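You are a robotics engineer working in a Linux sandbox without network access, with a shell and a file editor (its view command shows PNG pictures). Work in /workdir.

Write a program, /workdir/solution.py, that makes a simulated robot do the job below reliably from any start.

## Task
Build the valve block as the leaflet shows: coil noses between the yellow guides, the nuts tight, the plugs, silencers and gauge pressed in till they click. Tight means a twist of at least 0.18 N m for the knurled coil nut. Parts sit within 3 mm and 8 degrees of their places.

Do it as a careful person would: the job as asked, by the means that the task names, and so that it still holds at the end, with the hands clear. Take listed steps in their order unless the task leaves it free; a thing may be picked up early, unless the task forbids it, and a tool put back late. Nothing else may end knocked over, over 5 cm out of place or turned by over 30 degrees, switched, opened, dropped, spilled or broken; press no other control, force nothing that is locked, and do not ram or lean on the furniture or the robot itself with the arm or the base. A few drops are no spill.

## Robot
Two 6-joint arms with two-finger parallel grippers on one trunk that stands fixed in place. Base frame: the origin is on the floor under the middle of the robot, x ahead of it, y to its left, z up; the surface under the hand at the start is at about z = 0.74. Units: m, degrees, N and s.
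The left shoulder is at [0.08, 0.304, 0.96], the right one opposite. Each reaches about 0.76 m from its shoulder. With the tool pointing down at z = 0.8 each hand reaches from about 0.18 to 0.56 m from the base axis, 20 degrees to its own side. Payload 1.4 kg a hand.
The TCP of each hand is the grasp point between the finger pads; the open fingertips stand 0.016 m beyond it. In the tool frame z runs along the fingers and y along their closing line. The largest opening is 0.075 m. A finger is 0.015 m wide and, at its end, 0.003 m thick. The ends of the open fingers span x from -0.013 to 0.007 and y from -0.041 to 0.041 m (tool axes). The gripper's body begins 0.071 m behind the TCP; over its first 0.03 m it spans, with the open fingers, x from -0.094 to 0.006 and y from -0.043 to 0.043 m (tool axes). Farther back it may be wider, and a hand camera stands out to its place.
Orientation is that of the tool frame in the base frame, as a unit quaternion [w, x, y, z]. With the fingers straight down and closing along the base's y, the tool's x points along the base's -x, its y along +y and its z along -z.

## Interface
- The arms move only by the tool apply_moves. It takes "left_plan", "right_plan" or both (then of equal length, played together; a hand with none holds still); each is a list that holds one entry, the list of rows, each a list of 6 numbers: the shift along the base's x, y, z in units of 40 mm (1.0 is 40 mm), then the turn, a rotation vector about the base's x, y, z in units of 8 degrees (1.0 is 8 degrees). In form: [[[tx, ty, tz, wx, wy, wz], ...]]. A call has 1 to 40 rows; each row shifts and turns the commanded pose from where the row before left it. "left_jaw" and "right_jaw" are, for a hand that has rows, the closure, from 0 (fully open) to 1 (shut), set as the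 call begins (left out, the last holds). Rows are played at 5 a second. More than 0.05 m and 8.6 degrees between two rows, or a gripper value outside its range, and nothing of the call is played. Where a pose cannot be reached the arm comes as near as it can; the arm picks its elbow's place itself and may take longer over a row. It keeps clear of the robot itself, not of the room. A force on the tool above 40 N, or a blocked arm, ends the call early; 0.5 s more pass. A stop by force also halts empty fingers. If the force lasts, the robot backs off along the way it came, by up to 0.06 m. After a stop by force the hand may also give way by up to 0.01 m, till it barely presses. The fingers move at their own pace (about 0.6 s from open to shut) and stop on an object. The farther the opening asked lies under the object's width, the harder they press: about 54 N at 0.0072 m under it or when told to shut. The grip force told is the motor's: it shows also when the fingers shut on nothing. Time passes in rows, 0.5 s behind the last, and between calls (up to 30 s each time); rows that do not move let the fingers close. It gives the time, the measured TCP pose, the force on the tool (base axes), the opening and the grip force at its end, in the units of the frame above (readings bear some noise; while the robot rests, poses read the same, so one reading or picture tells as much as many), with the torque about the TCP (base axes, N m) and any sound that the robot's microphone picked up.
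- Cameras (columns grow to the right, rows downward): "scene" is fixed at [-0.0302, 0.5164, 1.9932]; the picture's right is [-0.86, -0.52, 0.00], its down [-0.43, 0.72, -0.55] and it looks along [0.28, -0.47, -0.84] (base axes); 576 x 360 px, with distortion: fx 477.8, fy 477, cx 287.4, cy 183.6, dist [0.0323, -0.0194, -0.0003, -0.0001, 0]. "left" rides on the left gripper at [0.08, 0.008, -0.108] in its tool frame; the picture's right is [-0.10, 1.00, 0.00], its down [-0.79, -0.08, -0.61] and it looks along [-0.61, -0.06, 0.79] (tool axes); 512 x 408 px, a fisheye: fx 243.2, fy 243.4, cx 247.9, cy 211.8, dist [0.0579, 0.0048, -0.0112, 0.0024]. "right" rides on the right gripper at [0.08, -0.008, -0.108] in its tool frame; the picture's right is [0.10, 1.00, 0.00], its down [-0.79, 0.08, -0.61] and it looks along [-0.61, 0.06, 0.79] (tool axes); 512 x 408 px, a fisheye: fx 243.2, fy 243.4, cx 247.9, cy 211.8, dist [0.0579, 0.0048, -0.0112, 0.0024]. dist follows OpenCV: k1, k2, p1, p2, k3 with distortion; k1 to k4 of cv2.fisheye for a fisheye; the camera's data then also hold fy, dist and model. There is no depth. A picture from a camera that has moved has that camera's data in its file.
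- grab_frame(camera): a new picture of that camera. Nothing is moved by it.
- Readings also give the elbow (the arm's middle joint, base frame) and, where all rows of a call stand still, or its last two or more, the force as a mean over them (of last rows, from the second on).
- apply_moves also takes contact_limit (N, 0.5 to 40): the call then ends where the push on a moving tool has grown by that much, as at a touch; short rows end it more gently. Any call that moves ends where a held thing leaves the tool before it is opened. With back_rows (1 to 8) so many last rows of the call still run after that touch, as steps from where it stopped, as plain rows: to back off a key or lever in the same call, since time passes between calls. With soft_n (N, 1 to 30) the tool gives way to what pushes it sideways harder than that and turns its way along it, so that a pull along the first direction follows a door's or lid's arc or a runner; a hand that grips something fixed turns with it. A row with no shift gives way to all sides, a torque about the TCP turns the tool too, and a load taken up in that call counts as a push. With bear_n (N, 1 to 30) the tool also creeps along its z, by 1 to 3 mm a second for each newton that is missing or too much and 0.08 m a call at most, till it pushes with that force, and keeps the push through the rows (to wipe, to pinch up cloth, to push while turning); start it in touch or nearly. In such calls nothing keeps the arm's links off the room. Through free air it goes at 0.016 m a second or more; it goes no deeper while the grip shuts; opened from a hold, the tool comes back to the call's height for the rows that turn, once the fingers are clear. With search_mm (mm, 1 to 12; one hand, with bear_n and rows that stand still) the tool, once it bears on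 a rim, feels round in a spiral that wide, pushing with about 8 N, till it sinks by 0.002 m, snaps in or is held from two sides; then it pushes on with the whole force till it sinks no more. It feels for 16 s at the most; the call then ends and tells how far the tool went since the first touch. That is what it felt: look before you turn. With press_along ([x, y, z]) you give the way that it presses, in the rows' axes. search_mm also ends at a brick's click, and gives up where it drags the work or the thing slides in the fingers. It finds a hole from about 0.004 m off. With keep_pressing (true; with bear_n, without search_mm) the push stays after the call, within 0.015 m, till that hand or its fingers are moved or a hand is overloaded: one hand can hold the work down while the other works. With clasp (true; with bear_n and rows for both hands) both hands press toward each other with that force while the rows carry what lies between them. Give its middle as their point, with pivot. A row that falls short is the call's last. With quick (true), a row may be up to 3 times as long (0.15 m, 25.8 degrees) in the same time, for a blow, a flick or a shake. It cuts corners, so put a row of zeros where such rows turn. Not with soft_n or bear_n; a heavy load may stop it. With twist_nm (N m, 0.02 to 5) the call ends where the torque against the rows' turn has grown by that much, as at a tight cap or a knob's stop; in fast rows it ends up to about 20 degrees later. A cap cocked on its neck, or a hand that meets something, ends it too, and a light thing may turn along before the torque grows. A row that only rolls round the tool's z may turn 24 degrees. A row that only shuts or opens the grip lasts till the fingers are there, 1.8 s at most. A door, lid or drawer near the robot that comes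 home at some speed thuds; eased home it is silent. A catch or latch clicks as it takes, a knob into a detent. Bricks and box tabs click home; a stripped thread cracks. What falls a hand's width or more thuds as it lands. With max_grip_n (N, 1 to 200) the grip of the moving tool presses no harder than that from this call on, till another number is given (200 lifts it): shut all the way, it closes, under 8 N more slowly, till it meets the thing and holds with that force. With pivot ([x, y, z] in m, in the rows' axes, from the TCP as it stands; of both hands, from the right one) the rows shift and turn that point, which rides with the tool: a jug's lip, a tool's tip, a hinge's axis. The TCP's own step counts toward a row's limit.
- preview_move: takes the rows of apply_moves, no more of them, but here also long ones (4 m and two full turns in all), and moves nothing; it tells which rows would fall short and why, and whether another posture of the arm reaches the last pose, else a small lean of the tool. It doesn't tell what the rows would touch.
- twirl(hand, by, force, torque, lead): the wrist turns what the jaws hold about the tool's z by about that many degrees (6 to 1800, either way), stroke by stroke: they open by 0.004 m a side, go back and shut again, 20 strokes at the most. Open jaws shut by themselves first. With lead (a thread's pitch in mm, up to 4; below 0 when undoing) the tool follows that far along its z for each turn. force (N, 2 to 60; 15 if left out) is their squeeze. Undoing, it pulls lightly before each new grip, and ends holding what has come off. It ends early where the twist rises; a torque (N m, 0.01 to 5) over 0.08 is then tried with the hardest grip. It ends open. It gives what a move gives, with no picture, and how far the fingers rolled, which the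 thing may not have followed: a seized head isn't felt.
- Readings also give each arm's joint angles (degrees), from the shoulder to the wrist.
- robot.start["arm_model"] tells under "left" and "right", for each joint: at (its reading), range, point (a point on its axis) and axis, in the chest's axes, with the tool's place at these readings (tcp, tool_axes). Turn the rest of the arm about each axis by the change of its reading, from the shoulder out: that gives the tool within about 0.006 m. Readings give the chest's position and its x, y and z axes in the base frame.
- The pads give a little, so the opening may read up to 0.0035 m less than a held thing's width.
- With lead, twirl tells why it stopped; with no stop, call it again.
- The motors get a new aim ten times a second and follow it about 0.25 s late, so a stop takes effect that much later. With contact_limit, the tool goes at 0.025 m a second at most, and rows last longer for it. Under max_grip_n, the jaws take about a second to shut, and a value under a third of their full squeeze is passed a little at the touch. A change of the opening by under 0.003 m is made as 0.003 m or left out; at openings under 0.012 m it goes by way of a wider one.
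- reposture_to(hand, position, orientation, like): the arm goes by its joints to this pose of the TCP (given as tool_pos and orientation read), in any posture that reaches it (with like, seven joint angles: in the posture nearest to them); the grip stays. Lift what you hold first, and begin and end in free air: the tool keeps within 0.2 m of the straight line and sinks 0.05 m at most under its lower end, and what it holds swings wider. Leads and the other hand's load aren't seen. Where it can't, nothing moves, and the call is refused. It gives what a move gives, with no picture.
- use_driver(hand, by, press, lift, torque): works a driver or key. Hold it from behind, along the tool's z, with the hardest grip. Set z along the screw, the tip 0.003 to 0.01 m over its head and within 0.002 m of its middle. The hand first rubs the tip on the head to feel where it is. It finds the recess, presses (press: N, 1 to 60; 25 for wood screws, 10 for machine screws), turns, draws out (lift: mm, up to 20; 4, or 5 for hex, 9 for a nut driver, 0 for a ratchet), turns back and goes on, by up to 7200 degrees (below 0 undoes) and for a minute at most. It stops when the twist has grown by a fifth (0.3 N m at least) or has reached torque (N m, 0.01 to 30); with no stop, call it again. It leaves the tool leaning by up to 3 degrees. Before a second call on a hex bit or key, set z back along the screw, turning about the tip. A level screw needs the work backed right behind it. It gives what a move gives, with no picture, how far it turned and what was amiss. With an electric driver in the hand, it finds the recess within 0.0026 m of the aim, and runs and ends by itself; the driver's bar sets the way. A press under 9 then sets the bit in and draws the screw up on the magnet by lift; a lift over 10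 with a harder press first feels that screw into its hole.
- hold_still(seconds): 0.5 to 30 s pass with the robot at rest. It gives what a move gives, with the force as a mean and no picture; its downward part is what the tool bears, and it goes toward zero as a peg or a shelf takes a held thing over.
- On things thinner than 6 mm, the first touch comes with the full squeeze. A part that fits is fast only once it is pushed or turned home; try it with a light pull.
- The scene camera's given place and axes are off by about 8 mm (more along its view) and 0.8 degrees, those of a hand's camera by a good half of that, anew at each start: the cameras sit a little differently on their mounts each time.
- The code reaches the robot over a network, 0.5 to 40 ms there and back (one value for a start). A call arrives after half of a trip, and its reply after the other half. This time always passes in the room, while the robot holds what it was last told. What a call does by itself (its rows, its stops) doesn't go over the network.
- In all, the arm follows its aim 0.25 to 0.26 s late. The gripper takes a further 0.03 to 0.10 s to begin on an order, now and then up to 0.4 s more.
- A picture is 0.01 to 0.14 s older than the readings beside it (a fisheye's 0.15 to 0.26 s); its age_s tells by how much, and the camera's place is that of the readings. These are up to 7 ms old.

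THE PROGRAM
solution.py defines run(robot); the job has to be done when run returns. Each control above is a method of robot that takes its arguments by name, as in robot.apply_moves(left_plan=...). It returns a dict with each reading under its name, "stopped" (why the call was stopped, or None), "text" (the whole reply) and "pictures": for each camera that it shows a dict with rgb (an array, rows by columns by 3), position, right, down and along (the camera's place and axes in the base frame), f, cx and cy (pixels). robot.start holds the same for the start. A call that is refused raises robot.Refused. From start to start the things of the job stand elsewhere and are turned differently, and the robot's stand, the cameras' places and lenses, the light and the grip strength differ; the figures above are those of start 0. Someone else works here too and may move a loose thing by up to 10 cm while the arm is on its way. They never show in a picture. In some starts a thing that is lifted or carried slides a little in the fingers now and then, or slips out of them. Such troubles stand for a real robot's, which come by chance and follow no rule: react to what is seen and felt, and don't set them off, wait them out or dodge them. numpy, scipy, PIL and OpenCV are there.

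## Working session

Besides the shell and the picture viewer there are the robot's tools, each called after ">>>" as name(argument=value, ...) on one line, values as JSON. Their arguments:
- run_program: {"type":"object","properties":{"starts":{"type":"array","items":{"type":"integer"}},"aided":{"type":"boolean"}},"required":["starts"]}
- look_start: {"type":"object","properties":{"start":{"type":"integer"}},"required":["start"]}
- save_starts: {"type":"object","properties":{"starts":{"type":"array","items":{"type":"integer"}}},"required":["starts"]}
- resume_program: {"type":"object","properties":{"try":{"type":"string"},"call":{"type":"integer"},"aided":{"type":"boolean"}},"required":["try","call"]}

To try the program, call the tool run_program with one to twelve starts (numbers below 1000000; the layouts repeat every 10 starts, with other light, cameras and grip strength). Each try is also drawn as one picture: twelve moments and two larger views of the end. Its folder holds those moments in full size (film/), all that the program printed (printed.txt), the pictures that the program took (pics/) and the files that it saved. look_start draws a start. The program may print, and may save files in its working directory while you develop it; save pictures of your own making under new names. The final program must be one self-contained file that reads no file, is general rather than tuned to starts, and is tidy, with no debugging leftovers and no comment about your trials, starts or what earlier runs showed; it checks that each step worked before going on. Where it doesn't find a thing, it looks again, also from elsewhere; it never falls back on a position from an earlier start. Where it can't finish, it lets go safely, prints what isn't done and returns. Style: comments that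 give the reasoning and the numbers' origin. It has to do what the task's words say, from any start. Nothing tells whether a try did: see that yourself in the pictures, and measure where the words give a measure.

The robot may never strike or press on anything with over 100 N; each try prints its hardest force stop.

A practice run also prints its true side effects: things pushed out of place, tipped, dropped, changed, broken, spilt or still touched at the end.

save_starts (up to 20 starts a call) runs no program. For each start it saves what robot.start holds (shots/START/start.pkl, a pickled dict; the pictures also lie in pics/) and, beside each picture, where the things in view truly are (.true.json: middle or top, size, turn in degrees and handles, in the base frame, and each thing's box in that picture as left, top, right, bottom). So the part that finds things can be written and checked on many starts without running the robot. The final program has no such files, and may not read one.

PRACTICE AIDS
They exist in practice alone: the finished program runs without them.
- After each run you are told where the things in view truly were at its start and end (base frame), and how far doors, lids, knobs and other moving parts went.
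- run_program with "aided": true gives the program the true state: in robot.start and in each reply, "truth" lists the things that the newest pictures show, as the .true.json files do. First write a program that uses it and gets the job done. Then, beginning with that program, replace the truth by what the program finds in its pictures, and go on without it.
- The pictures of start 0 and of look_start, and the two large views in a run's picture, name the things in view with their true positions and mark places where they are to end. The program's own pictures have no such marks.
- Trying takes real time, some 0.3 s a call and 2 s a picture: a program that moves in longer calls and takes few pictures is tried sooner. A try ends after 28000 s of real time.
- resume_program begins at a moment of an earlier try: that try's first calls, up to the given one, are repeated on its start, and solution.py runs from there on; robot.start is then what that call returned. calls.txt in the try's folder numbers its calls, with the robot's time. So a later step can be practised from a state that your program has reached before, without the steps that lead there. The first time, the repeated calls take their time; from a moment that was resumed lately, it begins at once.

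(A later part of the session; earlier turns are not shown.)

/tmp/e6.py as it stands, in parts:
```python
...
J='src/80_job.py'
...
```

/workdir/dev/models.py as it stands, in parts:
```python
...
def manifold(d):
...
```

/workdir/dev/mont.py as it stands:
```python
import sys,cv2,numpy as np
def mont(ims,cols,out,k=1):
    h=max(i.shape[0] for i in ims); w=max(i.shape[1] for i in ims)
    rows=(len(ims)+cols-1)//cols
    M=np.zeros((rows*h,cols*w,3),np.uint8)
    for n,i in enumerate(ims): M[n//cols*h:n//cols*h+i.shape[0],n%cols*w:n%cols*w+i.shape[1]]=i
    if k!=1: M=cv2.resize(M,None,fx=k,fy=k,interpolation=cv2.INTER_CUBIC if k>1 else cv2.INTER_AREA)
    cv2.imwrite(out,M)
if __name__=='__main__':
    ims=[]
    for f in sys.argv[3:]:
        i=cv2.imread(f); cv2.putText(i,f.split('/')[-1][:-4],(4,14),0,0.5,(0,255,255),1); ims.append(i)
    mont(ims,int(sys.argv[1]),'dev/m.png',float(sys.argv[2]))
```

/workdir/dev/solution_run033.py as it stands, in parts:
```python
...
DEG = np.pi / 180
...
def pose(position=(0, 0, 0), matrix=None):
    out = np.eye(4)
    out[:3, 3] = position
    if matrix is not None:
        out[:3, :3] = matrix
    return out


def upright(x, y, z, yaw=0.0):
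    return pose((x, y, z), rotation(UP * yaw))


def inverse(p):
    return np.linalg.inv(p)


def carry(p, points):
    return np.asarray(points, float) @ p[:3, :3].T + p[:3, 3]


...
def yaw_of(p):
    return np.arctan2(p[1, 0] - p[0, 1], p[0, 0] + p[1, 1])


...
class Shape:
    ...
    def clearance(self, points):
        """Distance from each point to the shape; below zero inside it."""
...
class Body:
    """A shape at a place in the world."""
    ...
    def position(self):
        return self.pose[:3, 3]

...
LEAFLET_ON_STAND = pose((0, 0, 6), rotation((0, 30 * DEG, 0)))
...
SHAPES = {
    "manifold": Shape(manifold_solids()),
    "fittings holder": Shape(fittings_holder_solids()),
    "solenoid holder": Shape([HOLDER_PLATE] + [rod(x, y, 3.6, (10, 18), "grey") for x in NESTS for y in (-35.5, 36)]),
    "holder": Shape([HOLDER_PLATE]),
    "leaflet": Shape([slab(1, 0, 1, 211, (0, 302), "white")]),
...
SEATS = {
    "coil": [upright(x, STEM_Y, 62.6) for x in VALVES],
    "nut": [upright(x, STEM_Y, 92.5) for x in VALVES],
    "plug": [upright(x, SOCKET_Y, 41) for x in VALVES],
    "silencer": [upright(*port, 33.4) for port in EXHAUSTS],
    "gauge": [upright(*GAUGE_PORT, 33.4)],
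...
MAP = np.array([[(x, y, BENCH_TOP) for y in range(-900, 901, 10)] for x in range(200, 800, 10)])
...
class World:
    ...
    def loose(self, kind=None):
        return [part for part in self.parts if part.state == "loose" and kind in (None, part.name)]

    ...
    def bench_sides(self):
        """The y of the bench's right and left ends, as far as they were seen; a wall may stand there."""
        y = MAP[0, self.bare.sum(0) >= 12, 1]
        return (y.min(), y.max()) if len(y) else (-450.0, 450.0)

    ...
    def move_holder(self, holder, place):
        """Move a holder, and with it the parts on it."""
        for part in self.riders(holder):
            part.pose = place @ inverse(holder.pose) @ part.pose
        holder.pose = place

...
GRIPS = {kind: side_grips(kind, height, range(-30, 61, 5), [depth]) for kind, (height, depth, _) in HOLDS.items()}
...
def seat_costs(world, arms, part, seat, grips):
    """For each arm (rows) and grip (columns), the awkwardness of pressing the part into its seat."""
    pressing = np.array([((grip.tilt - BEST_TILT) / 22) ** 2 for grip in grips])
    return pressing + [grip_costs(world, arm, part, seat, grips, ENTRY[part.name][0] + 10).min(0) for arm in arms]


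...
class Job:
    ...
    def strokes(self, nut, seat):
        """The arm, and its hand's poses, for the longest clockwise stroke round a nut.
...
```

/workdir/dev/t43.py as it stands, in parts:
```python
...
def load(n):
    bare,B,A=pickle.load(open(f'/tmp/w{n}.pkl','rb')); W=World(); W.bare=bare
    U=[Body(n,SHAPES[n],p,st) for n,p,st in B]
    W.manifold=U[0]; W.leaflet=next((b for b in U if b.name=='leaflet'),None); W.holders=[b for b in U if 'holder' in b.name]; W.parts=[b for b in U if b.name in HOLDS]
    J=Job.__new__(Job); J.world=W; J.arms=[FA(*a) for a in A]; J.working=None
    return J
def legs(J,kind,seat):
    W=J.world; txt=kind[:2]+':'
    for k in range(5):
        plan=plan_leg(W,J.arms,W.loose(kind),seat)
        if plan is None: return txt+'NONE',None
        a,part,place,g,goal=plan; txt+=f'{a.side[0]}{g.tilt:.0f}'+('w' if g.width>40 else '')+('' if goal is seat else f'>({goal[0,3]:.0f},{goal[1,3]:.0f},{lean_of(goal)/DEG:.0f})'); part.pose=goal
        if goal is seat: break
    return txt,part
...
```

```bash
cd /workdir && cat src/60_world.py
```

```text
# ---------------------------------------------------------------------------
# What is where.  The manifold is bolted down and ties the two arms' pictures
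# together; all else is loose and is fitted anew in every picture.
# ---------------------------------------------------------------------------

STOCK = {"solenoid holder": {"coil": 3, "nut": 3}, "fittings holder": {"plug": 3, "silencer": 2, "gauge": 1}}
# The y of each kind's row of places on its holder.
ROWS = {"coil": 36.0, "nut": -35.5, "plug": -35.8, "silencer": 30.5, "gauge": 30.5}
# After what turn about its own axis a part looks the same; 0 for a round one.
PERIOD = {"coil": 2 * np.pi, "nut": 0, "plug": np.pi, "silencer": 0, "gauge": 0}
# The ways a part can come to rest, from upright to upside down, as turns (degrees) about its own x and y.
MORE_RESTS = {"coil": [(0, -90), (-90, 0), (90, 0)], "plug": [(90, 0)]}
RESTS = {kind: [pose(matrix=rotation(np.r_[turn, 0] * DEG))
                for turn in [(0, 0), (0, 90), *MORE_RESTS.get(kind, ()), (0, 180)]] for kind in PERIOD}
# Heights of the level faces that a part can rest on: valves, block, its ends, plates and bench.
FLOORS = BENCH_TOP + np.array([62.7, 41, 32.5, 10, 0])
# Rightly placed, a model finds over 0.6 of its edge points; wrongly, under 0.3, or half
# where one corner of a holder fits.
MATCHED, HOLDER_MATCHED = 0.45, 0.55
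# Points 10 mm apart on the bench, as far as the arms reach.
MAP = np.array([[(x, y, BENCH_TOP) for y in range(-900, 901, 10)] for x in range(200, 800, 10)])


def alike(kind, place):
    """The poses that cannot be told from this one."""
    return np.array([place @ upright(0, 0, 0, a) for a in np.arange(0, 2 * np.pi - 1e-6, PERIOD[kind] or 10 * DEG)])


def stands(place):
    return lean_of(place) < 14 * DEG


def attitudes(kind, rests, step):
    """The part in each of these rests and at every turn that looks different, its middle at the origin."""
    shape, found = SHAPES[kind], []
    for rest in rests:
        period = PERIOD[kind] if abs(rest[2, 2]) > 0.99 else 2 * np.pi
        found += [upright(0, 0, 0, a) @ rest @ pose(-UP * shape.height / 2)
                  for a in np.arange(0, period or 1e-3, step * DEG)]
    return found


def at_level(shape, place, level):
    """The pose, raised or lowered till the shape's lowest point is at this height."""
    return shifted(place, UP * (level + shape.depth(place[2, :3]) - place[2, 3]))


def within_work_area(point):
    return MAP[0, 0, 0] < point[0] < MAP[-1, 0, 0]


class World:
    def __init__(self):
        self.manifold, self.leaflet = None, None
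        self.holders, self.parts = [], []
        self.bare = np.zeros(MAP.shape[:2], bool)      # where bare bench has been seen
        self.mishaps = []                              # the hand's poses where something went wrong
        self.decoys = []                               # things that were taken for a holder

    def scene(self, *without):
        return [b for b in (self.manifold, self.leaflet, *self.holders, *self.parts)
                if b and b not in without and b.state != "lost"]

    def loose(self, kind=None):
        return [part for part in self.parts if part.state == "loose" and kind in (None, part.name)]

    def holder_under(self, point):
        """No part is so slim that it could stand on the bench within 4 mm of a holder."""
        for holder in self.holders:
            if (np.abs(carry(inverse(holder.pose), point)[:2]) < holder.shape.half[0, :2] + 4).all():
                return holder
        return None

    def riders(self, holder):
        return [part for part in self.loose() if self.holder_under(part.middle) is holder]

    def over_manifold(self, point, margin=0):
        return (np.abs(carry(inverse(self.manifold.pose), point)[:2]) < self.manifold.shape.half[0, :2] + margin).all()

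    def seats(self, kind):
        return self.manifold.pose @ np.array(SEATS[kind])

    def at_seat(self, part):
        """Whether a part is on a stem or in a port; beside one, it would be over 11 mm off."""
        offsets = self.seats(part.name)[:, :3, 3] - part.position
        return ((norm(offsets[:, :2]) < 10) & (np.abs(offsets[:, 2]) < ENTRY[part.name][0])).any()

    def crowded(self, part):
        """Whether a part may be resting on or against something other than the bench."""
        return any(body.shape.clearance(carry(inverse(body.pose), [part.middle]))[0] < part.shape.bound + 12
                   for body in self.scene(part))

    def floor_at(self, point):
        shape, spot = self.manifold.shape, carry(inverse(self.manifold.pose), point)
        under = (np.abs(spot - shape.middle) < shape.half)[:, :2].all(1) & (shape.half[:, :2].min(1) > 12)
        return BENCH_TOP + max([10 * bool(self.holder_under(point)), *shape.high[under, 2]])

    def find_manifold(self, view, around, yaws, reach):
        """Its pose as this view has it, with the camera's height and lean put right; or None."""
        shape, camera = SHAPES["manifold"], view.pose
        matches = search(view, [], shape, [around @ upright(0, 0, 0, a) for a in yaws], reach, 6)
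        for _, place in distinct(matches, 30, 0.4, 6):
            finer = search(view, [], shape, [place @ upright(0, 0, 0, a * DEG) for a in (-8, -4, 0, 4, 8)], 24, 3)
            body = Body("manifold", shape, max(finer, key=lambda match: match[0], default=(0, place))[1])
            share, count, information = fit(view, [body], {body: FIXED}, spread([120] * 3, [30] * 3),
                                            (6, 5, 4, 3, 2, 1.5))
            if share[body] > 0.55 and count[body] > 300:
                return body.pose, information
            view.pose = camera
        return None

    def anchor(self, arm, view, q):
        """Calibrate an arm from a view of the manifold, which is first searched for."""
        if self.manifold:
            found = self.find_manifold(view, self.manifold.pose, np.array([-10, 0, 10]) * DEG, 100)
        else:
            found = self.find_manifold(view, upright(500, 0, BENCH_TOP), np.arange(0, 360, 10) * DEG, 380)
        if found:
            self.manifold = self.manifold or Body("manifold", SHAPES["manifold"], found[0])
            change = self.manifold.pose @ inverse(found[0])
            view.pose, turn = change @ view.pose, block_diag(change[:3, :3], change[:3, :3])
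            arm.calibration.learn(q, view.pose, turn @ found[1] @ turn.T)
        return bool(found)

    def find_leaflet(self, views):
        """The leaflet is white just inside its border and darker just outside."""
        def border(grow):
            half, top = 211 + grow, 302 + grow
            return carry(LEAFLET_ON_STAND, np.vstack([between((0, -half, -grow), np.array((0, half, -grow)), 24)] + [
                between((0, s * half, 0), np.array((0, s * half, top)), 12) for s in (-1, 1)]))

        best = np.array([720.0, self.manifold.position[1], 0.0])
        grid = np.stack(np.meshgrid(*(np.linspace(-1, 1, n) for n in (21, 21, 7))), -1).reshape(-1, 3)
        for span, grow in (((160, 240, 16 * DEG), 14), ((25, 35, 4 * DEG), 4)):
            choices = best + span * grid
            places, score = np.array([upright(x, y, BENCH_TOP, yaw) for x, y, yaw in choices]), 0
            for view in views:
                inner, outer = (view.project(border(g) @ np.swapaxes(places[:, :3, :3], 1, 2) + places[:, None, :3, 3])
                                for g in (-grow, grow))
                step = np.log((view.sample(inner, view.rgb)[..., 0] + 15) / (view.sample(outer, view.rgb)[..., 0] + 15))
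                white = view.sample(inner, view.rgb)[..., 0] > 135
                score = score + (np.clip(step, -0.3, 0.5) * (white & view.sees(inner) & view.sees(outer))).sum(1)
            best = choices[score.argmax()]
        if score.max() > 10:
            self.leaflet = Body("leaflet", SHAPES["leaflet"], upright(*best[:2], BENCH_TOP, best[2]) @ LEAFLET_ON_STAND)

    def map_bench(self, view):
        pixels = view.project(MAP)
        tone = tones(view.sample(pixels, view.rgb))
        self.bare |= view.sees(pixels) & (likeness(tone, 1) > 3 * commonness(tone))

    def bench_sides(self):
        """The y of the bench's right and left ends, as far as they were seen; a wall may stand there."""
        y = MAP[0, self.bare.sum(0) >= 12, 1]
        return (y.min(), y.max()) if len(y) else (-450.0, 450.0)

    def best_fit(self, view, body, matches, covariance, enough):
        """The match, refined, at which the body's edges fit best; None if none fits well enough."""
        scene, best = self.scene(body) + [body], (0, None)
        start = {thing: thing.pose for thing in (body, *self.riders(body))}
        for weight, place in matches:
            for thing in start:
                thing.pose = place @ inverse(start[body]) @ start[thing]
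            share, count, _ = fit(view, scene, {body: covariance(body)}, reaches=(4, 3, 2, 1.5))
            if share[body] > enough and count[body] >= 20:
                best = max(best, (weight * share[body], body.pose), key=lambda entry: entry[0])
        for thing, place in start.items():
            thing.pose = place
        return best[1]

    def find_holder(self, view, holder, around, yaws, reach):
        """Its grey changes much with the light, so its colour only proposes places and the edges decide.

        A holder that was moved is searched for nearby, where the best colour match is the right one.
        """
        count, enough = (1, 0.35) if holder.name in STOCK else (5, HOLDER_MATCHED)
        matches = search(view, self.scene(holder, *self.parts), holder.shape,
                         [around @ upright(0, 0, 0, a) for a in yaws], reach, 4)
        # The grey rail along the bench's back and the manifold's plate look much like a holder.
        matches = [(score, place) for score, place in matches if score > 1500 and within_work_area(place[:3, 3])
                   and not self.over_manifold(place[:3, 3], 45)
                   and all(norm(place[:3, 3] - other.position) > 120 for other in self.holders if other is not holder)
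                   and all(norm(place[:3, 3] - other.position) > 40 for other in self.decoys)]
        matches = [(score ** 0.2, place) for score, place in distinct(matches, 20, 0.3, count)]
        found = self.best_fit(view, holder, matches, lambda body: spread((15, 15, 3), (1, 1, 5)), enough)
        if found is not None:
            self.move_holder(holder, upright(*found[:2, 3], BENCH_TOP, yaw_of(found)))
        return found is not None

    def find_holders(self, view):
        while len(self.holders) < len(STOCK):
            holder, around = Body("holder", SHAPES["holder"], np.eye(4)), upright(500, view.pose[1, 3], BENCH_TOP)
            if not self.find_holder(view, holder, around, np.arange(0, 180, 7.5) * DEG, 380):
                break
            self.holders.append(holder)

    def put_to_rest(self, part):
        """Take out the lean and the height that the pictures' errors gave a part, unless they may be real."""
        ups = np.vstack([alike(part.name, rest)[:, 2, :3] for rest in RESTS[part.name]])
        up = part.pose[:3, :3] @ ups[(ups @ part.pose[2, :3]).argmax()]
        lean = np.arccos(min(up[2], 1))
        straight = turned(part.pose, unit(np.cross(up, UP)) * lean * (lean < 14 * DEG), part.middle)
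        level = at_level(part.shape, straight, self.floor_at(part.middle))
        if abs(level[2, 3] - straight[2, 3]) < 3.5 or not self.crowded(part):
            part.pose = level

    def freedom(self, body):
        """How a body may differ from where it is thought to be; a nut or a fallen part may lean on a peg."""
        if body.name not in PERIOD:
            return FIXED if body is self.manifold else spread((4, 4, 0), (0, 0, 2))
        if stands(body.pose):
            return spread((4, 4, 0.4), (3, 3, 8) if body.name == "nut" else (0.7, 0.7, 8), body.pose[:3, :3].T)
        return spread((4, 4, 1.5), (4, 4, 8), body.pose[:3, :3].T)

    def guesses(self, view, part, around, reach, fallen):
        """Poses within `reach` of a place at which the colours suggest the part, with their scores."""
        scene, kind, matches = self.scene(part), part.name, []
        turns = attitudes(kind, RESTS[kind], 20) if fallen else attitudes(kind, RESTS[kind][:1], 15)
        # The view of a tall thing changes with its place, so the area is searched in tiles.
        tiles = np.arange(-int(reach / 80 + 0.49), int(reach / 80 + 0.49) + 1) * 80
        for x, y in itertools.product(around[0] + tiles, around[1] + tiles):
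            middle = np.array([x, y, self.floor_at((x, y, BENCH_TOP))])
            cell = max(1.2, norm(middle - view.pose[:3, 3]) / 240)
            places = [at_level(part.shape, shifted(turn, middle), middle[2]) for turn in turns]
            matches += search(view, scene, part.shape, places, min(reach, 44), cell, 2)
        matches.sort(key=lambda match: -match[0])
        matches = [(score, self.grounded(view, part, place)) for score, place in matches[:200]
                   if score > 0.5 * part.shape.radius * part.shape.height]
        return [(score, place) for score, place in matches
                if (fallen or place[2, 3] < BENCH_TOP + 12) and self.vacant(part, place)]

    def vacant(self, part, place):
        """Whether no other part is known to be there; no two middles come nearer than 15 mm."""
        middle = carry(place, UP * part.shape.height / 2)
        return all(norm(middle - other.middle) > 13 for other in self.scene(part) if other.name in PERIOD)

    def suspects(self, view, part, around):
        """The two likeliest places of a lost part's middle; a true match scores over its radius times its height."""
        shape = part.shape
        spots = [(score, pose(carry(place, UP * shape.height / 2)))
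                 for score, place in self.guesses(view, part, around, 110, True)]
        return [spot[:3, 3] for score, spot in distinct(spots, 25, 1, 2) if score > shape.radius * shape.height]

    def find_part(self, view, part, around, reach):
        """The pose of a standing part within `reach` of a place; where the colours fail, it may still be in a nest."""
        matches = distinct(self.guesses(view, part, around, reach, False), 6, 0.6, 4)
        nests = [holder.pose @ upright(x, ROWS[part.name], 10) for holder in self.holders for x in NESTS
                 if part.name in STOCK.get(holder.name, ())]
        matches += [(1, nest) for nest in nests if norm(nest[:3, 3] - around) < reach and self.vacant(part, nest)]
        return self.best_fit(view, part, matches, self.freedom, MATCHED)

    def crossed(self, views, part, places, reach):
        """Each pose, with its score, moved to where the lines of sight to its best matches cross."""
        scene = self.scene(part)
        tables = [(view.pose[:3, 3], search(view, scene, part.shape, places, reach, 1.3, 1)) for view in views]
        tables, half = [(eye, table) for eye, table in tables if table], UP * part.shape.height / 2
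        matches = []
        for k, place in enumerate(places):
            middle = carry(place, half)
            sights = [(eye - middle, unit(carry(table[k][1], half) - eye)) for eye, table in tables]
            # A slight pull to the old place settles the distance where the lines are all alike.
            normal = sum(np.eye(3) - np.outer(sight, sight) for _, sight in sights) + 0.02 * np.eye(3)
            shift = np.linalg.solve(normal, sum((eye - sight * (sight @ eye) for eye, sight in sights), np.zeros(3)))
            matches.append((sum(table[k][0] for _, table in tables), shifted(place, shift)))
        return matches

    def make_out(self, views, part):
        """Settle how a part lies, leaning or not, from pictures of several sides; gives the share of edges found."""
        spins = np.arange(0, PERIOD[part.name] or 1e-3, 30 * DEG)
        rests = [pose(matrix=rotation((0, tilt * DEG, 0)) @ rotation(UP * spin))
                 for tilt in range(0, 181, 30) for spin in (spins if tilt % 180 else [0])]
        places = [shifted(turn, part.middle) for turn in attitudes(part.name, rests, 30)]
        matches = self.crossed(views, part, places, 20)
        scene, cameras, best = self.scene(part) + [part], [view.pose for view in views], (0, part.pose)
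        for _, part.pose in distinct([match for match in matches if self.vacant(part, match[1])], 6, 40 * DEG, 8):
            for step in (12, 6):
                turns = np.array(list(itertools.product((-step, 0, step), repeat=3))) * DEG
                places = [turned(part.pose, turn, part.middle) for turn in turns]
                _, part.pose = max(self.crossed(views, part, places, 4), key=lambda match: match[0])
            fit(views[0], scene, {part: spread([2] * 3, [5] * 3)},
                block_diag(*[spread([1] * 3, [0.1] * 3)] * len(views)), (4, 3, 2, 1.5), views[1:])
            found = np.array([[result[part] for result in fit(view, scene, {part: FIXED}, reaches=[1.5])[:2]]
                              for view in views])
            share = found[:, 0] @ found[:, 1] / (found[:, 1].sum() + 10)
            best = max(best, (share * self.vacant(part, part.pose), part.pose), key=lambda entry: entry[0])
            for view, camera in zip(views, cameras):
                view.pose = camera
        part.pose = best[1]
        return best[0]

    def grounded(self, view, part, place):
        """The pose, slid along the line of sight onto the first face that can bear it."""
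        middle = carry(place, UP * part.shape.height / 2)
        sight = (middle - view.pose[:3, 3]) / (middle[2] - view.pose[2, 3])
        for level in FLOORS:
            slide = sight * (at_level(part.shape, place, level) - place)[2, 3]
            if self.floor_at(middle + slide) > level - 1:
                break
        return shifted(place, slide)

    def unseen(self, holder):
        """The kinds of the parts that belong on a holder and have not been seen yet, one entry to a part."""
        stocks = [STOCK[holder.name]] if holder.name in STOCK else STOCK.values()
        return [kind for stock in stocks for kind, count in stock.items()
                for _ in range(count - sum(part.name == kind for part in self.parts))]

    def find_stock(self, view, holder):
        absent = set()
        for kind in self.unseen(holder):
            part = Body(kind, SHAPES[kind], holder.pose)
            part.pose = None if kind in absent else self.find_part(view, part, holder.position, 110)
            if part.pose is None:
                absent.add(kind)
            else:
                self.parts.append(part)

    def name_holder(self, holder):
        """Tell from the parts on a holder which one it is and which way round it stands."""
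        on_it = self.riders(holder)
        if holder.name not in STOCK and len(on_it) >= 3:
            holder.name = max(STOCK, key=lambda name: sum(part.name in STOCK[name] for part in on_it))
            holder.shape = SHAPES[holder.name]
            if sum(carry(inverse(holder.pose), part.position)[1] * ROWS[part.name] for part in on_it) < 0:
                holder.pose = holder.pose @ upright(0, 0, 0, np.pi)

    def in_view(self, view, body):
        """Near enough, and seen steeply enough, for the picture to tell its place to a millimetre."""
        offset = body.middle - view.pose[:3, 3]
        return (norm(offset) < 340 and norm(offset[:2]) < -2 * offset[2]
                and view.sees(view.project(carry(body.pose, body.shape.corners))).any())

    def move_holder(self, holder, place):
        """Move a holder, and with it the parts on it."""
        for part in self.riders(holder):
            part.pose = place @ inverse(holder.pose) @ part.pose
        holder.pose = place

    def match(self, view, bodies):
        """Fit the camera and these bodies to the picture, leaving all where they were.

        In a new posture the camera may be 10 mm off, more than edges can bridge, so other
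        places are tried.  Gives the poses found, and what `fit` gives.
        """
        def shifts():
            yield ORIGIN
            if count.get(self.manifold, 0) > 200:
                yield -best_shift(view, self.scene(), [self.manifold], 12, 12)
            yield from (7 * UP, -7 * UP)

        start, best = {thing: thing.pose for thing in (view, *self.holders, *self.parts)}, (-1,)
        for shift in shifts():
            view.pose = shifted(view.pose, shift)
            for holder in set(bodies) & set(self.holders):
                drift = best_shift(view, self.scene(), [holder, *self.riders(holder)], 16)
                self.move_holder(holder, shifted(holder.pose, drift))
            share, count, information = fit(view, self.scene(), {body: self.freedom(body) for body in bodies},
                                            view.covariance, (7, 5, 3, 2, 1.5))
            weights = np.clip(list(count.values()), 1e-3, 150)
            quality = np.average(list(share.values()), weights=weights) - 0.05 * shift.any()
            if quality > best[0]:
                best = (quality, {thing: thing.pose for thing in start}, share, count, information)
            for thing, place in start.items():
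                thing.pose = place
            if best[0] > 0.68:
                break
        return best[1:]

    def track(self, arm, view):
        """Bring the camera and the loose things in view up to date; gives the parts that were found."""
        for part in self.loose():
            self.put_to_rest(part)
        dropped = []
        for attempt in range(3):
            bodies = [body for body in (*self.holders, *self.loose()) if self.in_view(view, body)] + [self.manifold]
            bodies = [body for body in bodies if body not in dropped]
            if not bodies:
                break
            poses, share, count, information = self.match(view, bodies)
            lost = [body for body in bodies if body.name not in PERIOD and share[body] < MATCHED and count[body] > 0]
            if not lost:
                view.pose = poses[view]
                arm.calibration.learn(arm.q, view.pose, information)
                for holder in set(bodies) & set(self.holders):
                    self.move_holder(holder, poses[holder])
                    holder.state = "loose" if count[holder] > 60 else holder.state
                # The undersides of fallen parts are modelled less well, and may glint.
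                seen = [part for part in self.loose() if part in bodies and count[part] >= 20
                        and share[part] > (0.5 if stands(part.pose) else 0.3)]
                for part in seen:
                    part.pose = poses[part]
                return seen
            for body in lost:
                if body is self.manifold:
                    found = (not attempt and count[body] > 300 and self.in_view(view, body)
                             and self.anchor(arm, view, arm.q))
                else:
                    found = (not attempt and count[body] > 60
                             and self.find_holder(view, body, body.pose, np.arange(-88, 89, 4) * DEG, 130))
                    body.state = "doubtful" if count[body] > 60 else body.state
                dropped += [] if found else [body]
        return []

    def check_grip(self, arm, view):
        """See how the held part lies between the pads; False if it does not show there.

        One picture tells little along the line of sight.  So the part is taken to lie as it
        was gripped, but for a slide, which its weight makes a downward one.
        """
        part, tool = arm.held, arm.tool
        start, ahead = tool @ arm.first_grip, unit(np.cross(tool[:3, 1], UP))
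        axes = start[:3, :3].T @ np.c_[ahead, tool[:3, 1], np.cross(ahead, tool[:3, 1])]
        best = (MATCHED - 0.05, None)
        for down in (0, 4, 8, -4, 12, 17, 22, 27):
            part.pose = shifted(start, -down * UP)
            # The farther it has slid, the more freely it swings.
            loose = spread((0.6, 0.3, 4), (0.3, max(2, down / 2), 0.5), axes)
            share, count, _ = fit(view, self.scene(), {part: loose}, reaches=(4, 3, 2, 1.5))
            best = max(best, (share[part] * (count[part] >= 15), part.pose), key=lambda entry: entry[0])
            # The least slide that fits is taken, as the rim of a port behind the part may fit a greater one better.
            if best[0] > 0.55:
                break
        if best[1] is not None:
            arm.grip = inverse(tool) @ best[1]
        part.pose = tool @ arm.grip
        return best[1] is not None

    def look(self, arm):
        """Take a picture and bring the world up to date; gives the view and the parts seen in it."""
        view = arm.view(arm.picture(), arm.q, arm.opening)
        seen = self.track(arm, view)
        return view, seen + [arm.held] * bool(arm.held and self.check_grip(arm, view))

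    def look_closer(self, arm, views, parts):
        """Add a picture to those of a descent toward these parts, and fit them all together.

        The lines of sight cross, which gives the distance.  Gives the parts that ought to show and do not.
        """
        views.insert(0, arm.view(arm.picture(), arm.q, arm.opening))
        poses, covariance = arm.calibration.cameras([view.q for view in views])
        for view, place in zip(views, poses):
            view.pose = place
        bodies = [*parts, self.manifold, *(holder for holder in self.holders if self.in_view(views[-1], holder))]
        share, count, information = fit(views[0], self.scene(), {body: self.freedom(body) for body in bodies},
                                        covariance, (5, 3, 2, 1.5), views[1:])
        arm.calibration.learn(arm.q, views[0].pose, information)
        return [part for part in parts if share[part] < 0.25 and count[part] >= 20]
```

```bash
cd /workdir && grep -l "plan_leg\|seat_costs" dev/*.py | tr '\n' ' '; echo; cat dev/fake.py | head -60; echo ------; cat dev/sw.py | head -60; echo -----; cat dev/lib.py | head -30; nproc; free -g
```

```text
dev/e70.py dev/log.py dev/solution_run033.py dev/t18.py dev/t34.py dev/t43.py dev/t49.py dev/xd.py 
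from lib import *
import json
class Out(Exception): pass
class Fake:
    """perfect arms; pictures come from a recorded run"""
    class Refused(Exception): pass
    def __init__(s,run):
        n=int(run.split('start')[1]); s.start=pickle.load(open(f'/workdir/shots/{n}/start.pkl','rb')); s.P=[]
        s.cmd={k:read(s.start,k) for k in SH}; s.mount={k:inverse(s.cmd[k])@View(s.start['pictures'][k]).pose for k in SH}; s.w={k:.075 for k in SH}
        for f in sorted(glob.glob(f'/workdir/runs/{run}/pics/*.json')):
            b=os.path.basename(f)
            if b.startswith('000') or 'true' in b: continue
            s.P.append((b[4:-5],f))
        s.at=dict(s.cmd)
    def pic(s,f):
        p=json.load(open(f)); p['rgb']=cv2.imread(f[:-4]+'png')[:,:,::-1].copy(); return p
    def reply(s):
        r=dict(text='',stopped=None)
        for k in SH:
            t=s.cmd[k]
            if s.P and s.P[0][0]==k:
                u=View(s.pic(s.P[0][1])).pose@inverse(s.mount[k]); s.gap=norm(difference(u,t)[:3]); t=u
            x,y,z,w=Rotation.from_matrix(t[:3,:3]).as_quat()
            r|={k+'_orientation':[w,x,y,z],k+'_tool_pos':t[:3,3]/1e3,k+'_width':s.w[k],k+'_wrist_force':[0,0,0],k+'_joint angles':[0]*7,k+'_moment':[0,0,0]}
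        return r
    def apply_moves(s,**k):
        for side in SH:
            for row in k.get(side+'_plan',[[]])[0]: s.cmd[side]=moved(s.cmd[side],np.array(row)*np.repeat([40,8*DEG],3))
            if side+'_jaw' in k: s.w[side]=.075*(1-k[side+'_jaw'])
        return s.reply()
    def reposture_to(s,**k):
        r=s.reply()
        for side in SH: r[side+'_orientation'],r[side+'_tool_pos']=s.start[side+'_orientation'],s.start[side+'_tool_pos']
        return r
    def grab_frame(s,camera):
        if not s.P or s.P[0][0]!=camera: raise Out
        return dict(pictures={camera:s.pic(s.P.pop(0)[1])})
def started(run):
    j=Job(Fake(run)); j.survey(); j.take_stock(); return j
------
import sys; sys.path.insert(0,'/workdir/dev')
from sv import *
ims=[]
for a in sys.argv[2:]:
    run,n=a.split(':'); S=load(run); e=min(S,key=lambda e:abs(e['n']-int(n))); B=tobodies(e)
    im=draw(toview(e),B,B,k=1).copy(); cv2.putText(im,a,(4,16),0,0.6,(0,255,255),2); ims.append(im)
mont(ims,int(sys.argv[1]),'/workdir/dev/m.png')
-----
import sys,glob,pickle,time,os
sys.path.insert(0,'/workdir/dev')
for f in sorted(glob.glob('/workdir/src/*.py')): exec(compile(open(f).read(),f,'exec'))
from mont import mont
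np.set_printoptions(precision=2,suppress=True,linewidth=200)
def draw(view,bodies,scene=None,k=2,crop=None):
    im=cv2.resize(np.clip(view.rgb,0,255).astype(np.uint8)[:,:,::-1],None,fx=k,fy=k,interpolation=cv2.INTER_CUBIC).copy()
    for b in bodies:
        l,a,st,_=visible_edges(view,b,scene or bodies)
        for p,s in zip(view.project(carry(b.pose,l)),st):
            q=(p+.5)*k-.5; cv2.circle(im,(int(q[0]*16),int(q[1]*16)),12,(0,0,255) if norm(s)>0 else (0,255,0),-1,cv2.LINE_AA,4)
    if crop: im=im[crop[1]*k:crop[3]*k,crop[0]*k:crop[2]*k]
    return im
def snaps(run): return [e for e in pickle.load(open(f'/workdir/runs/{run}/out.pkl','rb')) if e['kind']=='snap']
def read(r,side):
    q=r[side+'_orientation']; return pose(1000*np.array(r[side+'_tool_pos']),Rotation.from_quat([*q[1:],q[0]]).as_matrix())
SH=dict(left=np.array([60,300,960.]),right=np.array([60,-300,960.]))
D6=np.array([1,1,1,1/DEG,1/DEG,1/DEG])
NM={'fittings holder':'fittings holder','solenoid holder':'solenoid holder','indicator plug':'plug','silencer':'silencer','pressure gauge':'gauge','solenoid coil':'coil','knurled coil nut':'nut','valve manifold':'manifold'}
def truth_bodies(things):
    out=[];seen=set()
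    for t in things:
        k=(t['name'],tuple(t['centre']))
        if k in seen or t['name'] not in NM: continue
        seen.add(k); n=NM[t['name']]; p=upright(t['centre'][0]*1e3,t['centre'][1]*1e3,740 if 'holder' in n or n=='manifold' else 750,t['yaw']*DEG)
        if n=='coil': p=p@pose((0,6,0))
        out.append(Body(n,SHAPES[n],p))
    return out
2
               total        used        free      shared  buff/cache   available
Mem:               3           0           3           0           0           3
Swap:              0           0           0
```

```bash
cd /workdir && for f in t18 t34 t43 t49; do echo "--- $f"; cat dev/$f.py | cut -c1-260; done; cat src/40_kinematics.py | sed -n 60,134p
```

```text
--- t18
from lib import *
import sys
MO=pickle.load(open('dev/mounts.pkl','rb'))
class FA(Arm):
    def __init__(s,side,m): s.side=side; s.shoulder=SH[side]; s.mirror=1 if side=='right' else -1; s.calibration=Calibration(SH[side],m); s.held=None; s.gain=None; s.opening=75
SEATS=[('coil',upright(x,STEM_Y,62.7)) for x in VALVES]+[('nut',upright(x,STEM_Y,92.2)) for x in VALVES]+[('plug',upright(x,SOCKET_Y,41)) for x in VALVES]+[('silencer',upright(*p,31.8)) for p in EXHAUSTS]+[('gauge',upright(*GAUGE_PORT,33))]
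for s in map(int,sys.argv[1:]):
    S=snaps(f'006_start{s}'); T=truth_bodies([t for e in S[:6] for t in e['truth'] or []]+[t for e in S[6:] for t in e['truth'] or []]); W=World()
    U=[]
    for b in T:
        if not any(u.name==b.name and norm(u.position-b.position)<8 for u in U): U.append(b)
    W.manifold=[b for b in U if b.name=='manifold'][0]; W.holders=[b for b in U if 'holder' in b.name]; W.parts=[b for b in U if b.name in HOLDS]
    W.bare[(MAP[...,0]>230)&(MAP[...,1]>W.manifold.position[1]-620)&(MAP[...,1]<W.manifold.position[1]+620)]=True
    arms=[FA(k,MO[s,k][1]) for k in SH]; t0=time.time(); out=[]
    for kind,seat in SEATS:
        seat=W.manifold.pose@seat; probe=W.loose(kind)[0]
        sc={a:grip_costs(W,a,probe,alike(kind,seat),GRIPS[kind]).min(0) for a in arms}
        part,leg=min(((p,plan_leg(W,arms,p,seat,sc)) for p in W.loose(kind)),key=lambda e:e[1][0]); txt=kind[:2]+':'
        for k in range(3):
            c,a,g,st,goal=leg; txt+=f'{a.side[0]}{g.tilt/DEG:.0f}'+('w' if g.width>40 else '')+f'({c:.1f})'; part.pose=goal
            if goal is seat: break
            leg=plan_leg(W,arms,part,seat,sc)
        part.state='home'; out.append(txt)
    print(s,' '.join(out),round(time.time()-t0))
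    if len(sys.argv)==2:
        print(seat[:3,3])
        for a in arms:
            print(a.side,'seat',sc[a]); pr=[b for b in truth_bodies([t for e in S for t in e['truth'] or []]) if b.name=='gauge'][0]
            print('take',grip_costs(W,a,part,alike(kind,pr.pose),GRIPS[kind]).min(0))
        a=arms[0]
        for g in GRIPS[kind][-5:]:
            tl=alike(kind,seat)@g.tool; ok=slack(a,tl)>0
            print(round(g.tilt/DEG),slack(a,tl)[ok]/DEG,room(W,a,tl[ok],50,[part]) if ok.any() else '')
--- t34
from lib import *
import sys
MO=pickle.load(open('dev/mounts.pkl','rb'))
class FA(Arm):
    def __init__(s,side,m): s.side=side; s.shoulder=SH[side]; s.mirror=1 if side=='right' else -1; s.calibration=Calibration(SH[side],m); s.held=None; s.gain=None; s.opening=75
SEATL=[(k,p) for k in SEATS for p in SEATS[k]]
for s in map(int,sys.argv[1:]):
    S=snaps(f'006_start{s}'); T=truth_bodies([t for e in S[:6] for t in e['truth'] or []]+[t for e in S[6:] for t in e['truth'] or []]); W=World()
    U=[]
    for b in T:
        if not any(u.name==b.name and norm(u.position-b.position)<8 for u in U): U.append(b)
    W.manifold=[b for b in U if b.name=='manifold'][0]; W.holders=[b for b in U if 'holder' in b.name]; W.parts=[b for b in U if b.name in HOLDS]
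    W.bare[(MAP[...,0]>230)&(MAP[...,1]>W.manifold.position[1]-620)&(MAP[...,1]<W.manifold.position[1]+620)]=True
    arms=[FA(k,MO[s,k][1]) for k in SH]; t0=time.time(); out=[]
    J=Job.__new__(Job); J.world=W; J.arms=arms; J.working=None
    for kind,seat in SEATL:
        seat=W.manifold.pose@seat; probe=W.loose(kind)[0]
        sc=J.seat_costs(kind,seat)
        part,leg=min(((p,plan_leg(W,arms,p,seat,sc)) for p in W.loose(kind)),key=lambda e:e[1][0]); txt=kind[:2]+':'
        for k in range(3):
            c,a,g,st,goal=leg; txt+=f'{a.side[0]}{g.tilt/DEG:.0f}'+('w' if g.width>40 else '')+f'({c:.1f})'; part.pose=goal
            if goal is seat: break
            leg=plan_leg(W,arms,part,seat,sc)
        if kind=='nut':
            try: a,t=J.strokes(part,seat); txt+=f'[{a.side[0]}{len(t)}@{np.arccos(-t[0][2,2])/DEG:.0f}]'
            except Trouble: txt+='[NONE]'
        part.state='home'; out.append(txt)
    print(s,' '.join(out),round(time.time()-t0))
--- t43
from lib import *
class FA(Arm):
    def __init__(s,side,sh,d): s.side=side; s.shoulder=sh; s.mirror=1 if side=='right' else -1; s.calibration=Calibration(sh,d['mount']); s.calibration.__dict__.update(d); s.held=None; s.gain=None; s.opening=75
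def load(n):
    bare,B,A=pickle.load(open(f'/tmp/w{n}.pkl','rb')); W=World(); W.bare=bare
    U=[Body(n,SHAPES[n],p,st) for n,p,st in B]
    W.manifold=U[0]; W.leaflet=next((b for b in U if b.name=='leaflet'),None); W.holders=[b for b in U if 'holder' in b.name]; W.parts=[b for b in U if b.name in HOLDS]
    J=Job.__new__(Job); J.world=W; J.arms=[FA(*a) for a in A]; J.working=None
    return J
def legs(J,kind,seat):
    W=J.world; txt=kind[:2]+':'
    for k in range(5):
        plan=plan_leg(W,J.arms,W.loose(kind),seat)
        if plan is None: return txt+'NONE',None
        a,part,place,g,goal=plan; txt+=f'{a.side[0]}{g.tilt:.0f}'+('w' if g.width>40 else '')+('' if goal is seat else f'>({goal[0,3]:.0f},{goal[1,3]:.0f},{lean_of(goal)/DEG:.0f})'); part.pose=goal
        if goal is seat: break
    return txt,part
if __name__=='__main__':
  for s in sys.argv[1:]:
    J=load(s); W=J.world; t0=time.time(); out=[]; worst=0
    for kind,seats in SEATS.items():
        seats=[W.manifold.pose@x for x in seats]; model=Body(kind,SHAPES[kind],np.eye(4))
        for seat in sorted(seats,key=lambda seat:-seat_costs(W,J.arms,model,seat,GRIPS[kind]).min()):
            t1=time.time(); txt,part=legs(J,kind,seat); worst=max(worst,time.time()-t1)
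            if kind=='nut':
                try: a,t=J.strokes(part,seat); txt+=f'[{a.side[0]}{len(t)}@{np.arccos(-t[0][2,2])/DEG:.0f}]'
                except Trouble: txt+='[NONE]'
            part.state='home'; out.append(txt)
    print(s,' '.join(out),round(time.time()-t0),round(worst))
--- t49
from t43 import *
import drops as DR
D=pickle.load(open('/tmp/drops.pkl','rb'))
for d in D[int(sys.argv[1])::2]:
    k=d['kind']; lay=int(d['name'][1])
    if lay>6: continue
    J=load(10+lay); W=DR.world_of(d['close'][-1]); W.bare=J.world.bare; C=W.manifold.pose@inverse(J.world.manifold.pose)
    for a in J.arms: a.calibration.local=C@a.calibration.local
    part=Body(k,SHAPES[k],pose(d['centre']-UP*SHAPES[k].height/2+np.random.normal(size=3)*4),'lost'); W.parts=[p for p in W.parts if norm(p.middle-d['centre'])>10]+[part]
    t0=time.time(); sh=W.make_out([DR.view_of(s) for s in d['close'][:3]],part); part.state='loose'; p0=part.pose; W.put_to_rest(part); t1=time.time()
    seat=W.manifold.pose@SEATS[k][0]; cr=W.crowded(part); how='leg'
    plan=plan_leg(W,J.arms,[part],seat) if stands(part.pose) or not cr else None
    if plan is None: how='rescue'; plan=plan_rescue(W,J.arms,[part])
    txt='NONE'
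    if plan:
        a,_,place,g,goal=plan; t=place@g.tool; txt=f"{how} {a.side[0]} w{g.width} {'ROUGH' if g.rough else ''} tilt {np.arccos(-t[2,2])/DEG:.0f} cost {awkwardness(W,a,t[None],g.width,[part],28)[0]:.1f} {'seat' if goal is seat else ''}"
    print(d['name'],f"sh {sh:.2f} tilt {d['tilt']} got {lean_of(part.pose)/DEG:.0f} dz {part.pose[2,3]-p0[2,3]:.1f} {'crowded' if cr else ''} |",txt,f'{t1-t0:.0f}s {time.time()-t1:.0f}s',flush=True)
def within_limits(q):
    """The nearest allowed angles; an elbow that is bent more keeps the wrist's direction and the hand's pitch."""
    short = np.maximum(JOINT_LOW[2] - q[..., 2:3], 0)
    return np.clip(q + short * (0, -0.49, 1, -0.51, 0, 0), JOINT_LOW, JOINT_HIGH)


def jacobian(points, axes, at):
    """Shift of the point `at` (first three rows) and turn (last three) per radian of each joint."""
    return np.swapaxes(np.concatenate([np.cross(axes, at[..., None, :] - points), axes], -1), -1, -2)


class Calibration:
    """Where the tool truly is for given joint readings, learnt from what the camera sees.

    The readings' error is nearly all a constant offset of each joint, together with a shift
    and lean of the whole arm.  About 0.7 mm and 0.15 degrees remain, which `local` takes
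    up around the place of the last picture.
    """

    PRIOR = np.r_[np.array([8, 2, 2, 3, 3, 3]) * DEG, 40, 40, 8, 0.7 * DEG, 0.7 * DEG]
    REMAINDER = np.diag(np.r_[[0.8] * 3, [0.17 * DEG] * 3] ** 2)

    def __init__(self, shoulder, mount):
        self.shoulder, self.mount = shoulder, mount
        self.error, self.covariance = np.zeros(11), np.diag(self.PRIOR ** 2)
        self.base, self.local = np.eye(4), np.eye(4)
        self.sightings = []

    def tool(self, q):
        return self.local @ self.base @ forward(self.shoulder, q + self.error[:6])[0]

    def joints(self, tool):
        return joints_for(self.shoulder, inverse(self.local @ self.base) @ tool) - self.error[:6]

    def _camera(self, q):
        """The camera's pose without `local`, and how it moves with each error."""
        tool, points, axes = forward(self.shoulder, q + self.error[:6])
        camera = tool @ self.mount
        lean = jacobian(np.tile(self.shoulder, (2, 1)), np.eye(3)[:2], camera[:3, 3])
        return self.base @ camera, np.c_[jacobian(points, axes, camera[:3, 3]), np.eye(6)[:, :3], lean]

    def camera(self, q):
        """The camera's likeliest pose and its covariance."""
        camera, rows = self._camera(q)
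        return self.local @ camera, rows @ self.covariance @ rows.T + self.REMAINDER

    def cameras(self, postures):
        """The camera's poses in nearby postures, and their joint covariance.

        They share nearly all of their error; each has little of its own but the first joint's backlash.
        """
        poses, rows = zip(*map(self._camera, postures))
        pivot = np.tile(poses[0][:3, 3], (3, 1))
        shared = np.vstack([np.c_[np.eye(6)[:, :3], jacobian(pivot, np.eye(3), place[:3, 3])] for place in poses])
        own = [spread([0.15] * 3, [0.04] * 3) + np.outer(row[:, 0], row[:, 0]) * (0.1 * DEG) ** 2 for row in rows]
        covariance = shared @ spread([3] * 3, [0.3] * 3) @ shared.T + block_diag(*own)
        return [self.local @ place for place in poses], covariance

    def learn(self, q, camera, information):
        """Take in a camera pose that a picture gave, and fit the errors to all such sightings."""
        weight = information @ np.linalg.inv(np.eye(6) + self.REMAINDER @ information)
        # Near repeats tell nothing new; the newest stands for them.
        self.sightings = [s for s in self.sightings if np.abs(s[0] - q).max() > 4 * DEG] + [(q, camera, weight)]
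        for _ in range(3):
            normal = np.diag(self.PRIOR ** -2)
            gradient = -normal @ self.error
            for joints, seen, weight in self.sightings:
                expected, rows = self._camera(joints)
                miss = difference(seen, expected)
                trust = weight / (1 + miss @ weight @ miss / 200) if len(self.sightings) > 4 else weight
                normal, gradient = normal + rows.T @ trust @ rows, gradient + rows.T @ trust @ miss
            self.covariance = np.linalg.inv(normal)
            self.error = self.error + self.covariance @ gradient
            self.base = shifted(turned(np.eye(4), np.r_[self.error[9:], 0], self.shoulder), self.error[6:9])
        self.local = camera @ inverse(self._camera(q)[0])
```

```bash
cd /workdir && ls /tmp/w*.pkl; cat > dev/t80.py <<'EOF'
from t43 import *
for n in range(10,20):
    try: J=load(n)
    except Exception as e: print(n,e); continue
    W=J.world; f=lambda b:'(%.0f,%.0f,%.0f)'%(*b.position[:2],np.degrees(np.arctan2(b.pose[1,1],b.pose[0,1]))-90) if b else None
    xs=MAP[W.bare][:,0]
    print(n,'M',f(W.manifold),'L',f(W.leaflet),[h.name[:3]+f(h) for h in W.holders],'sides',W.bench_sides(),'front',np.percentile(xs,0.5),[a.shoulder.round() for a in J.arms])
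EOF
cd dev && python3 t80.py; cat t42.py | head -20 | cut -c1-250
```

```text
/tmp/w10.pkl
/tmp/w11.pkl
/tmp/w12.pkl
/tmp/w13.pkl
/tmp/w14.pkl
/tmp/w15.pkl
/tmp/w16.pkl
/tmp/w18.pkl
/tmp/w19.pkl
10 M (455,-195,10) L (656,-184,-1) ['sol(521,79,-71)', 'fit(509,-433,-87)'] sides (np.float64(-850.0), np.float64(440.0)) front 240.0 [array([ 60., 300., 960.]), array([  60., -300.,  960.])]
11 M (524,105,-264) L (741,156,-4) ['fit(466,-171,-76)', 'sol(598,394,-73)'] sides (np.float64(-560.0), np.float64(740.0)) front 240.0 [array([ 60., 300., 960.]), array([  60., -300.,  960.])]
12 M (428,-186,-4) L (628,-175,5) ['sol(451,216,-68)', 'fit(462,-375,-82)'] sides (np.float64(-770.0), np.float64(550.0)) front 240.0 [array([ 60., 300., 960.]), array([  60., -300.,  960.])]
13 M (536,111,-260) L (704,8,-1) ['fit(509,-181,-72)', 'sol(562,401,-97)'] sides (np.float64(-570.0), np.float64(760.0)) front 230.0 [array([ 60., 300., 960.]), array([  60., -300.,  960.])]
14 M (521,15,-124) L (693,-85,5) ['fit(577,-277,-96)', 'sol(458,326,-119)'] sides (np.float64(-630.0), np.float64(680.0)) front 230.0 [array([ 60., 300., 960.]), array([  60., -300.,  960.])]
15 M (551,27,-144) L (741,54,-4) ['fit(458,-279,-101)', 'sol(526,314,-65)'] sides (np.float64(-650.0), np.float64(650.0)) front 230.0 [array([ 60., 300., 960.]), array([  60., -300.,  960.])]
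16 M (461,-201,-204) L (718,-163,-8) ['sol(584,83,-61)', 'fit(462,-425,-90)'] sides (np.float64(-830.0), np.float64(470.0)) front 260.0 [array([ 60., 300., 960.]), array([  60., -300.,  960.])]
17 [Errno 2] No such file or directory: '/tmp/w17.pkl'
18 M (422,-252,-180) L (641,-152,1) ['sol(484,79,-54)', 'fit(427,-438,-81)'] sides (np.float64(-860.0), np.float64(440.0)) front 250.0 [array([ 60., 300., 960.]), array([  60., -300.,  960.])]
19 M (500,-150,-204) L (716,-95,-8) ['sol(542,156,-105)', 'fit(603,-392,-91)'] sides (np.float64(-760.0), np.float64(560.0)) front 260.0 [array([ 60., 300., 960.]), array([  60., -300.,  960.])]
from fake import *
import lib
def fm(self,view,around,yaws,reach):
    shape, camera = SHAPES["manifold"], view.pose; out=[]; res=None
    for _, place in distinct(search(view, [], shape, [around @ upright(0, 0, 0, a) for a in yaws], reach, 6), 30, 0.4, 6):
        finer = search(view, [], shape, [place @ upright(0, 0, 0, a * DEG) for a in (-8, -4, 0, 4, 8)], 24, 3)
        body = Body("manifold", shape, finer[0][1]); t=[]
        for k in range(3):
            share, count, information = fit(view, [body], {body: FIXED}, spread([120] * 3, [30] * 3), (6, 5, 4, 3, 2, 1.5)); t.append(f'{share[body]:.2f}')
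        out.append('/'.join(t)+f'({count[body]},{norm(body.position-camera[:3,3]):.0f})')
        if share[body] > 0.55 and count[body] > 300: res=body.pose, information; break
        view.pose = camera
    print('   ',*out); return res
World.find_manifold=fm
for run in sys.argv[1:]:
    j=Job(Fake(run)); print(run)
    try: j.survey()
    except Out: print('OUT')
```

```bash
cd /workdir/dev && cat > t81.py <<'EOF'
from t43 import *
def gapb(a,b):
    c=a.shape.corners; lo,hi=c[0],c[-1]
    P=np.array([(x,y,5) for x in np.linspace(lo[0],hi[0],9) for y in np.linspace(lo[1],hi[1],7)])
    return b.shape.clearance(carry(inverse(b.pose)@a.pose,P)).min()
def make(seed):
    r=np.random.default_rng(seed); J=load(10+[0,1,2,3,4,5,6,8,9][seed%9]); W=J.world
    while True:
        y=r.uniform(-250,140); x=r.uniform(400,600)
        if not 465<np.hypot(x,y)<605: continue
        W.manifold.pose=upright(x,y,740,r.uniform(-np.pi,np.pi))
        W.leaflet.pose=upright(max(x+r.uniform(170,260),620),y+r.uniform(-100,100),740,r.uniform(-8,8)*DEG)@LEAFLET_ON_STAND
        for h in W.holders:
            p=(x+r.uniform(-50,120),y+r.uniform(260,400)) if h.name[0]=='s' else (x+r.uniform(-90,110),y-r.uniform(185,305))
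            W.move_holder(h,upright(*p,740,(-90+r.uniform(-37,37))*DEG))
        if min(gapb(h,W.manifold) for h in W.holders)>25 and min(gapb(b,W.leaflet) for b in (W.manifold,*W.holders))>25 and max(h.position[0] for h in W.holders)<620 and min(h.position[0] for h in W.holders)>400: break
    W.bare=(MAP[...,0]>240)&(MAP[...,0]<760)&(np.abs(MAP[...,1]-y)<630)
    return J
if __name__=='__main__':
  for s in range(*map(int,sys.argv[1:])):
    J=make(s); W=J.world; t0=time.time(); out=[]
    if len(W.parts)<12: continue
    for kind,seats in SEATS.items():
        seats=W.seats(kind); model=Body(kind,SHAPES[kind],np.eye(4))
        for seat in sorted(seats,key=lambda seat:-seat_costs(W,J.arms,model,seat,GRIPS[kind]).min()):
            c=seat_costs(W,J.arms,model,seat,GRIPS[kind]).min()
            txt,part=legs(J,kind,seat); txt+=f'/{c:.0f}'
            if part is None: part=W.loose(kind)[0]; part.pose=seat
            if kind=='nut':
                try: a,t=J.strokes(part,seat); txt+=f'[{a.side[0]}{len(t)}@{np.arccos(-t[0][2,2])/DEG:.0f}]'
                except Trouble: txt+='[NONE]'
            part.state='home'; out.append(txt)
    m=W.manifold
    import re
    print(s,'M(%.0f,%.0f,%.0f) L%.0f'%(*m.position[:2],yaw_of(m.pose)/DEG,W.leaflet.position[0]),re.sub(r'>\([^)]*\)','>',' '.join(out)),round(time.time()-t0),flush=True)
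EOF
export OMP_NUM_THREADS=1 OPENBLAS_NUM_THREADS=1; (timeout 500 python3 t81.py 0 200 2 > /tmp/sweep0.txt 2>&1 &) ; timeout 500 python3 t81.py 1 200 2 > /tmp/sweep1.txt 2>&1; cat /tmp/sweep[01].txt | wc -l; grep -c NONE /tmp/sweep[01].txt; grep -h NONE /tmp/sweep[01].txt | cut -c1-260; head -4 /tmp/sweep0.txt
```

```text
27
/tmp/sweep0.txt:0
/tmp/sweep1.txt:0
0 M(508,87,-72) L716 co:l35/2 co:l30/2 co:l35/1 nu:l25/4[l15@35] nu:l0/3[l20@25] nu:l0/2[l30@5] pl:r20/1 pl:r25/1 pl:r35/1 si:r35/2 si:r25/2 ga:r55/1 17
2 M(534,-81,-28) L761 co:l25>r40/3 co:l25>r30/2 co:l25>r20/1 nu:r40/5[r14@40] nu:l35/4[r17@35] nu:l25/3[r21@25] pl:r25/2 pl:r15/1 pl:r15/1 si:r50/4 si:r35/3 ga:r25/1 38
4 M(499,-56,0) L755 co:l55w/2 co:l50w/2 co:l50>r15/1 nu:l45/5[r16@40] nu:l35/3[r20@25] nu:l-15/2[r30@5] pl:r25/2 pl:r15/1 pl:r10/1 si:r40/3 si:r40/3 ga:r20/1 39
6 M(469,-40,-47) L672 co:l30w/1 co:l25w/1 co:l10/1 nu:l25/3[r20@30] nu:l0/3[l29@10] nu:l0/2[l30@0] pl:r10/1 pl:r5/1 pl:r10/1 si:r25/2 si:r20/1 ga:r20/1 31
```

```bash
cd /workdir/dev && export OMP_NUM_THREADS=1 OPENBLAS_NUM_THREADS=1; (timeout 1500 python3 t81.py 30 300 2 > /tmp/sweep2.txt 2>&1 &) ; timeout 1500 python3 t81.py 31 300 2 > /tmp/sweep3.txt 2>&1; cat /tmp/sweep[0-3].txt | wc -l; grep -h NONE /tmp/sweep[0-3].txt | cut -c1-260
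```

```text
Still running in the background as job /tmp/bash_jobs.1000/15bf47e917f4 (pid 13548).
```

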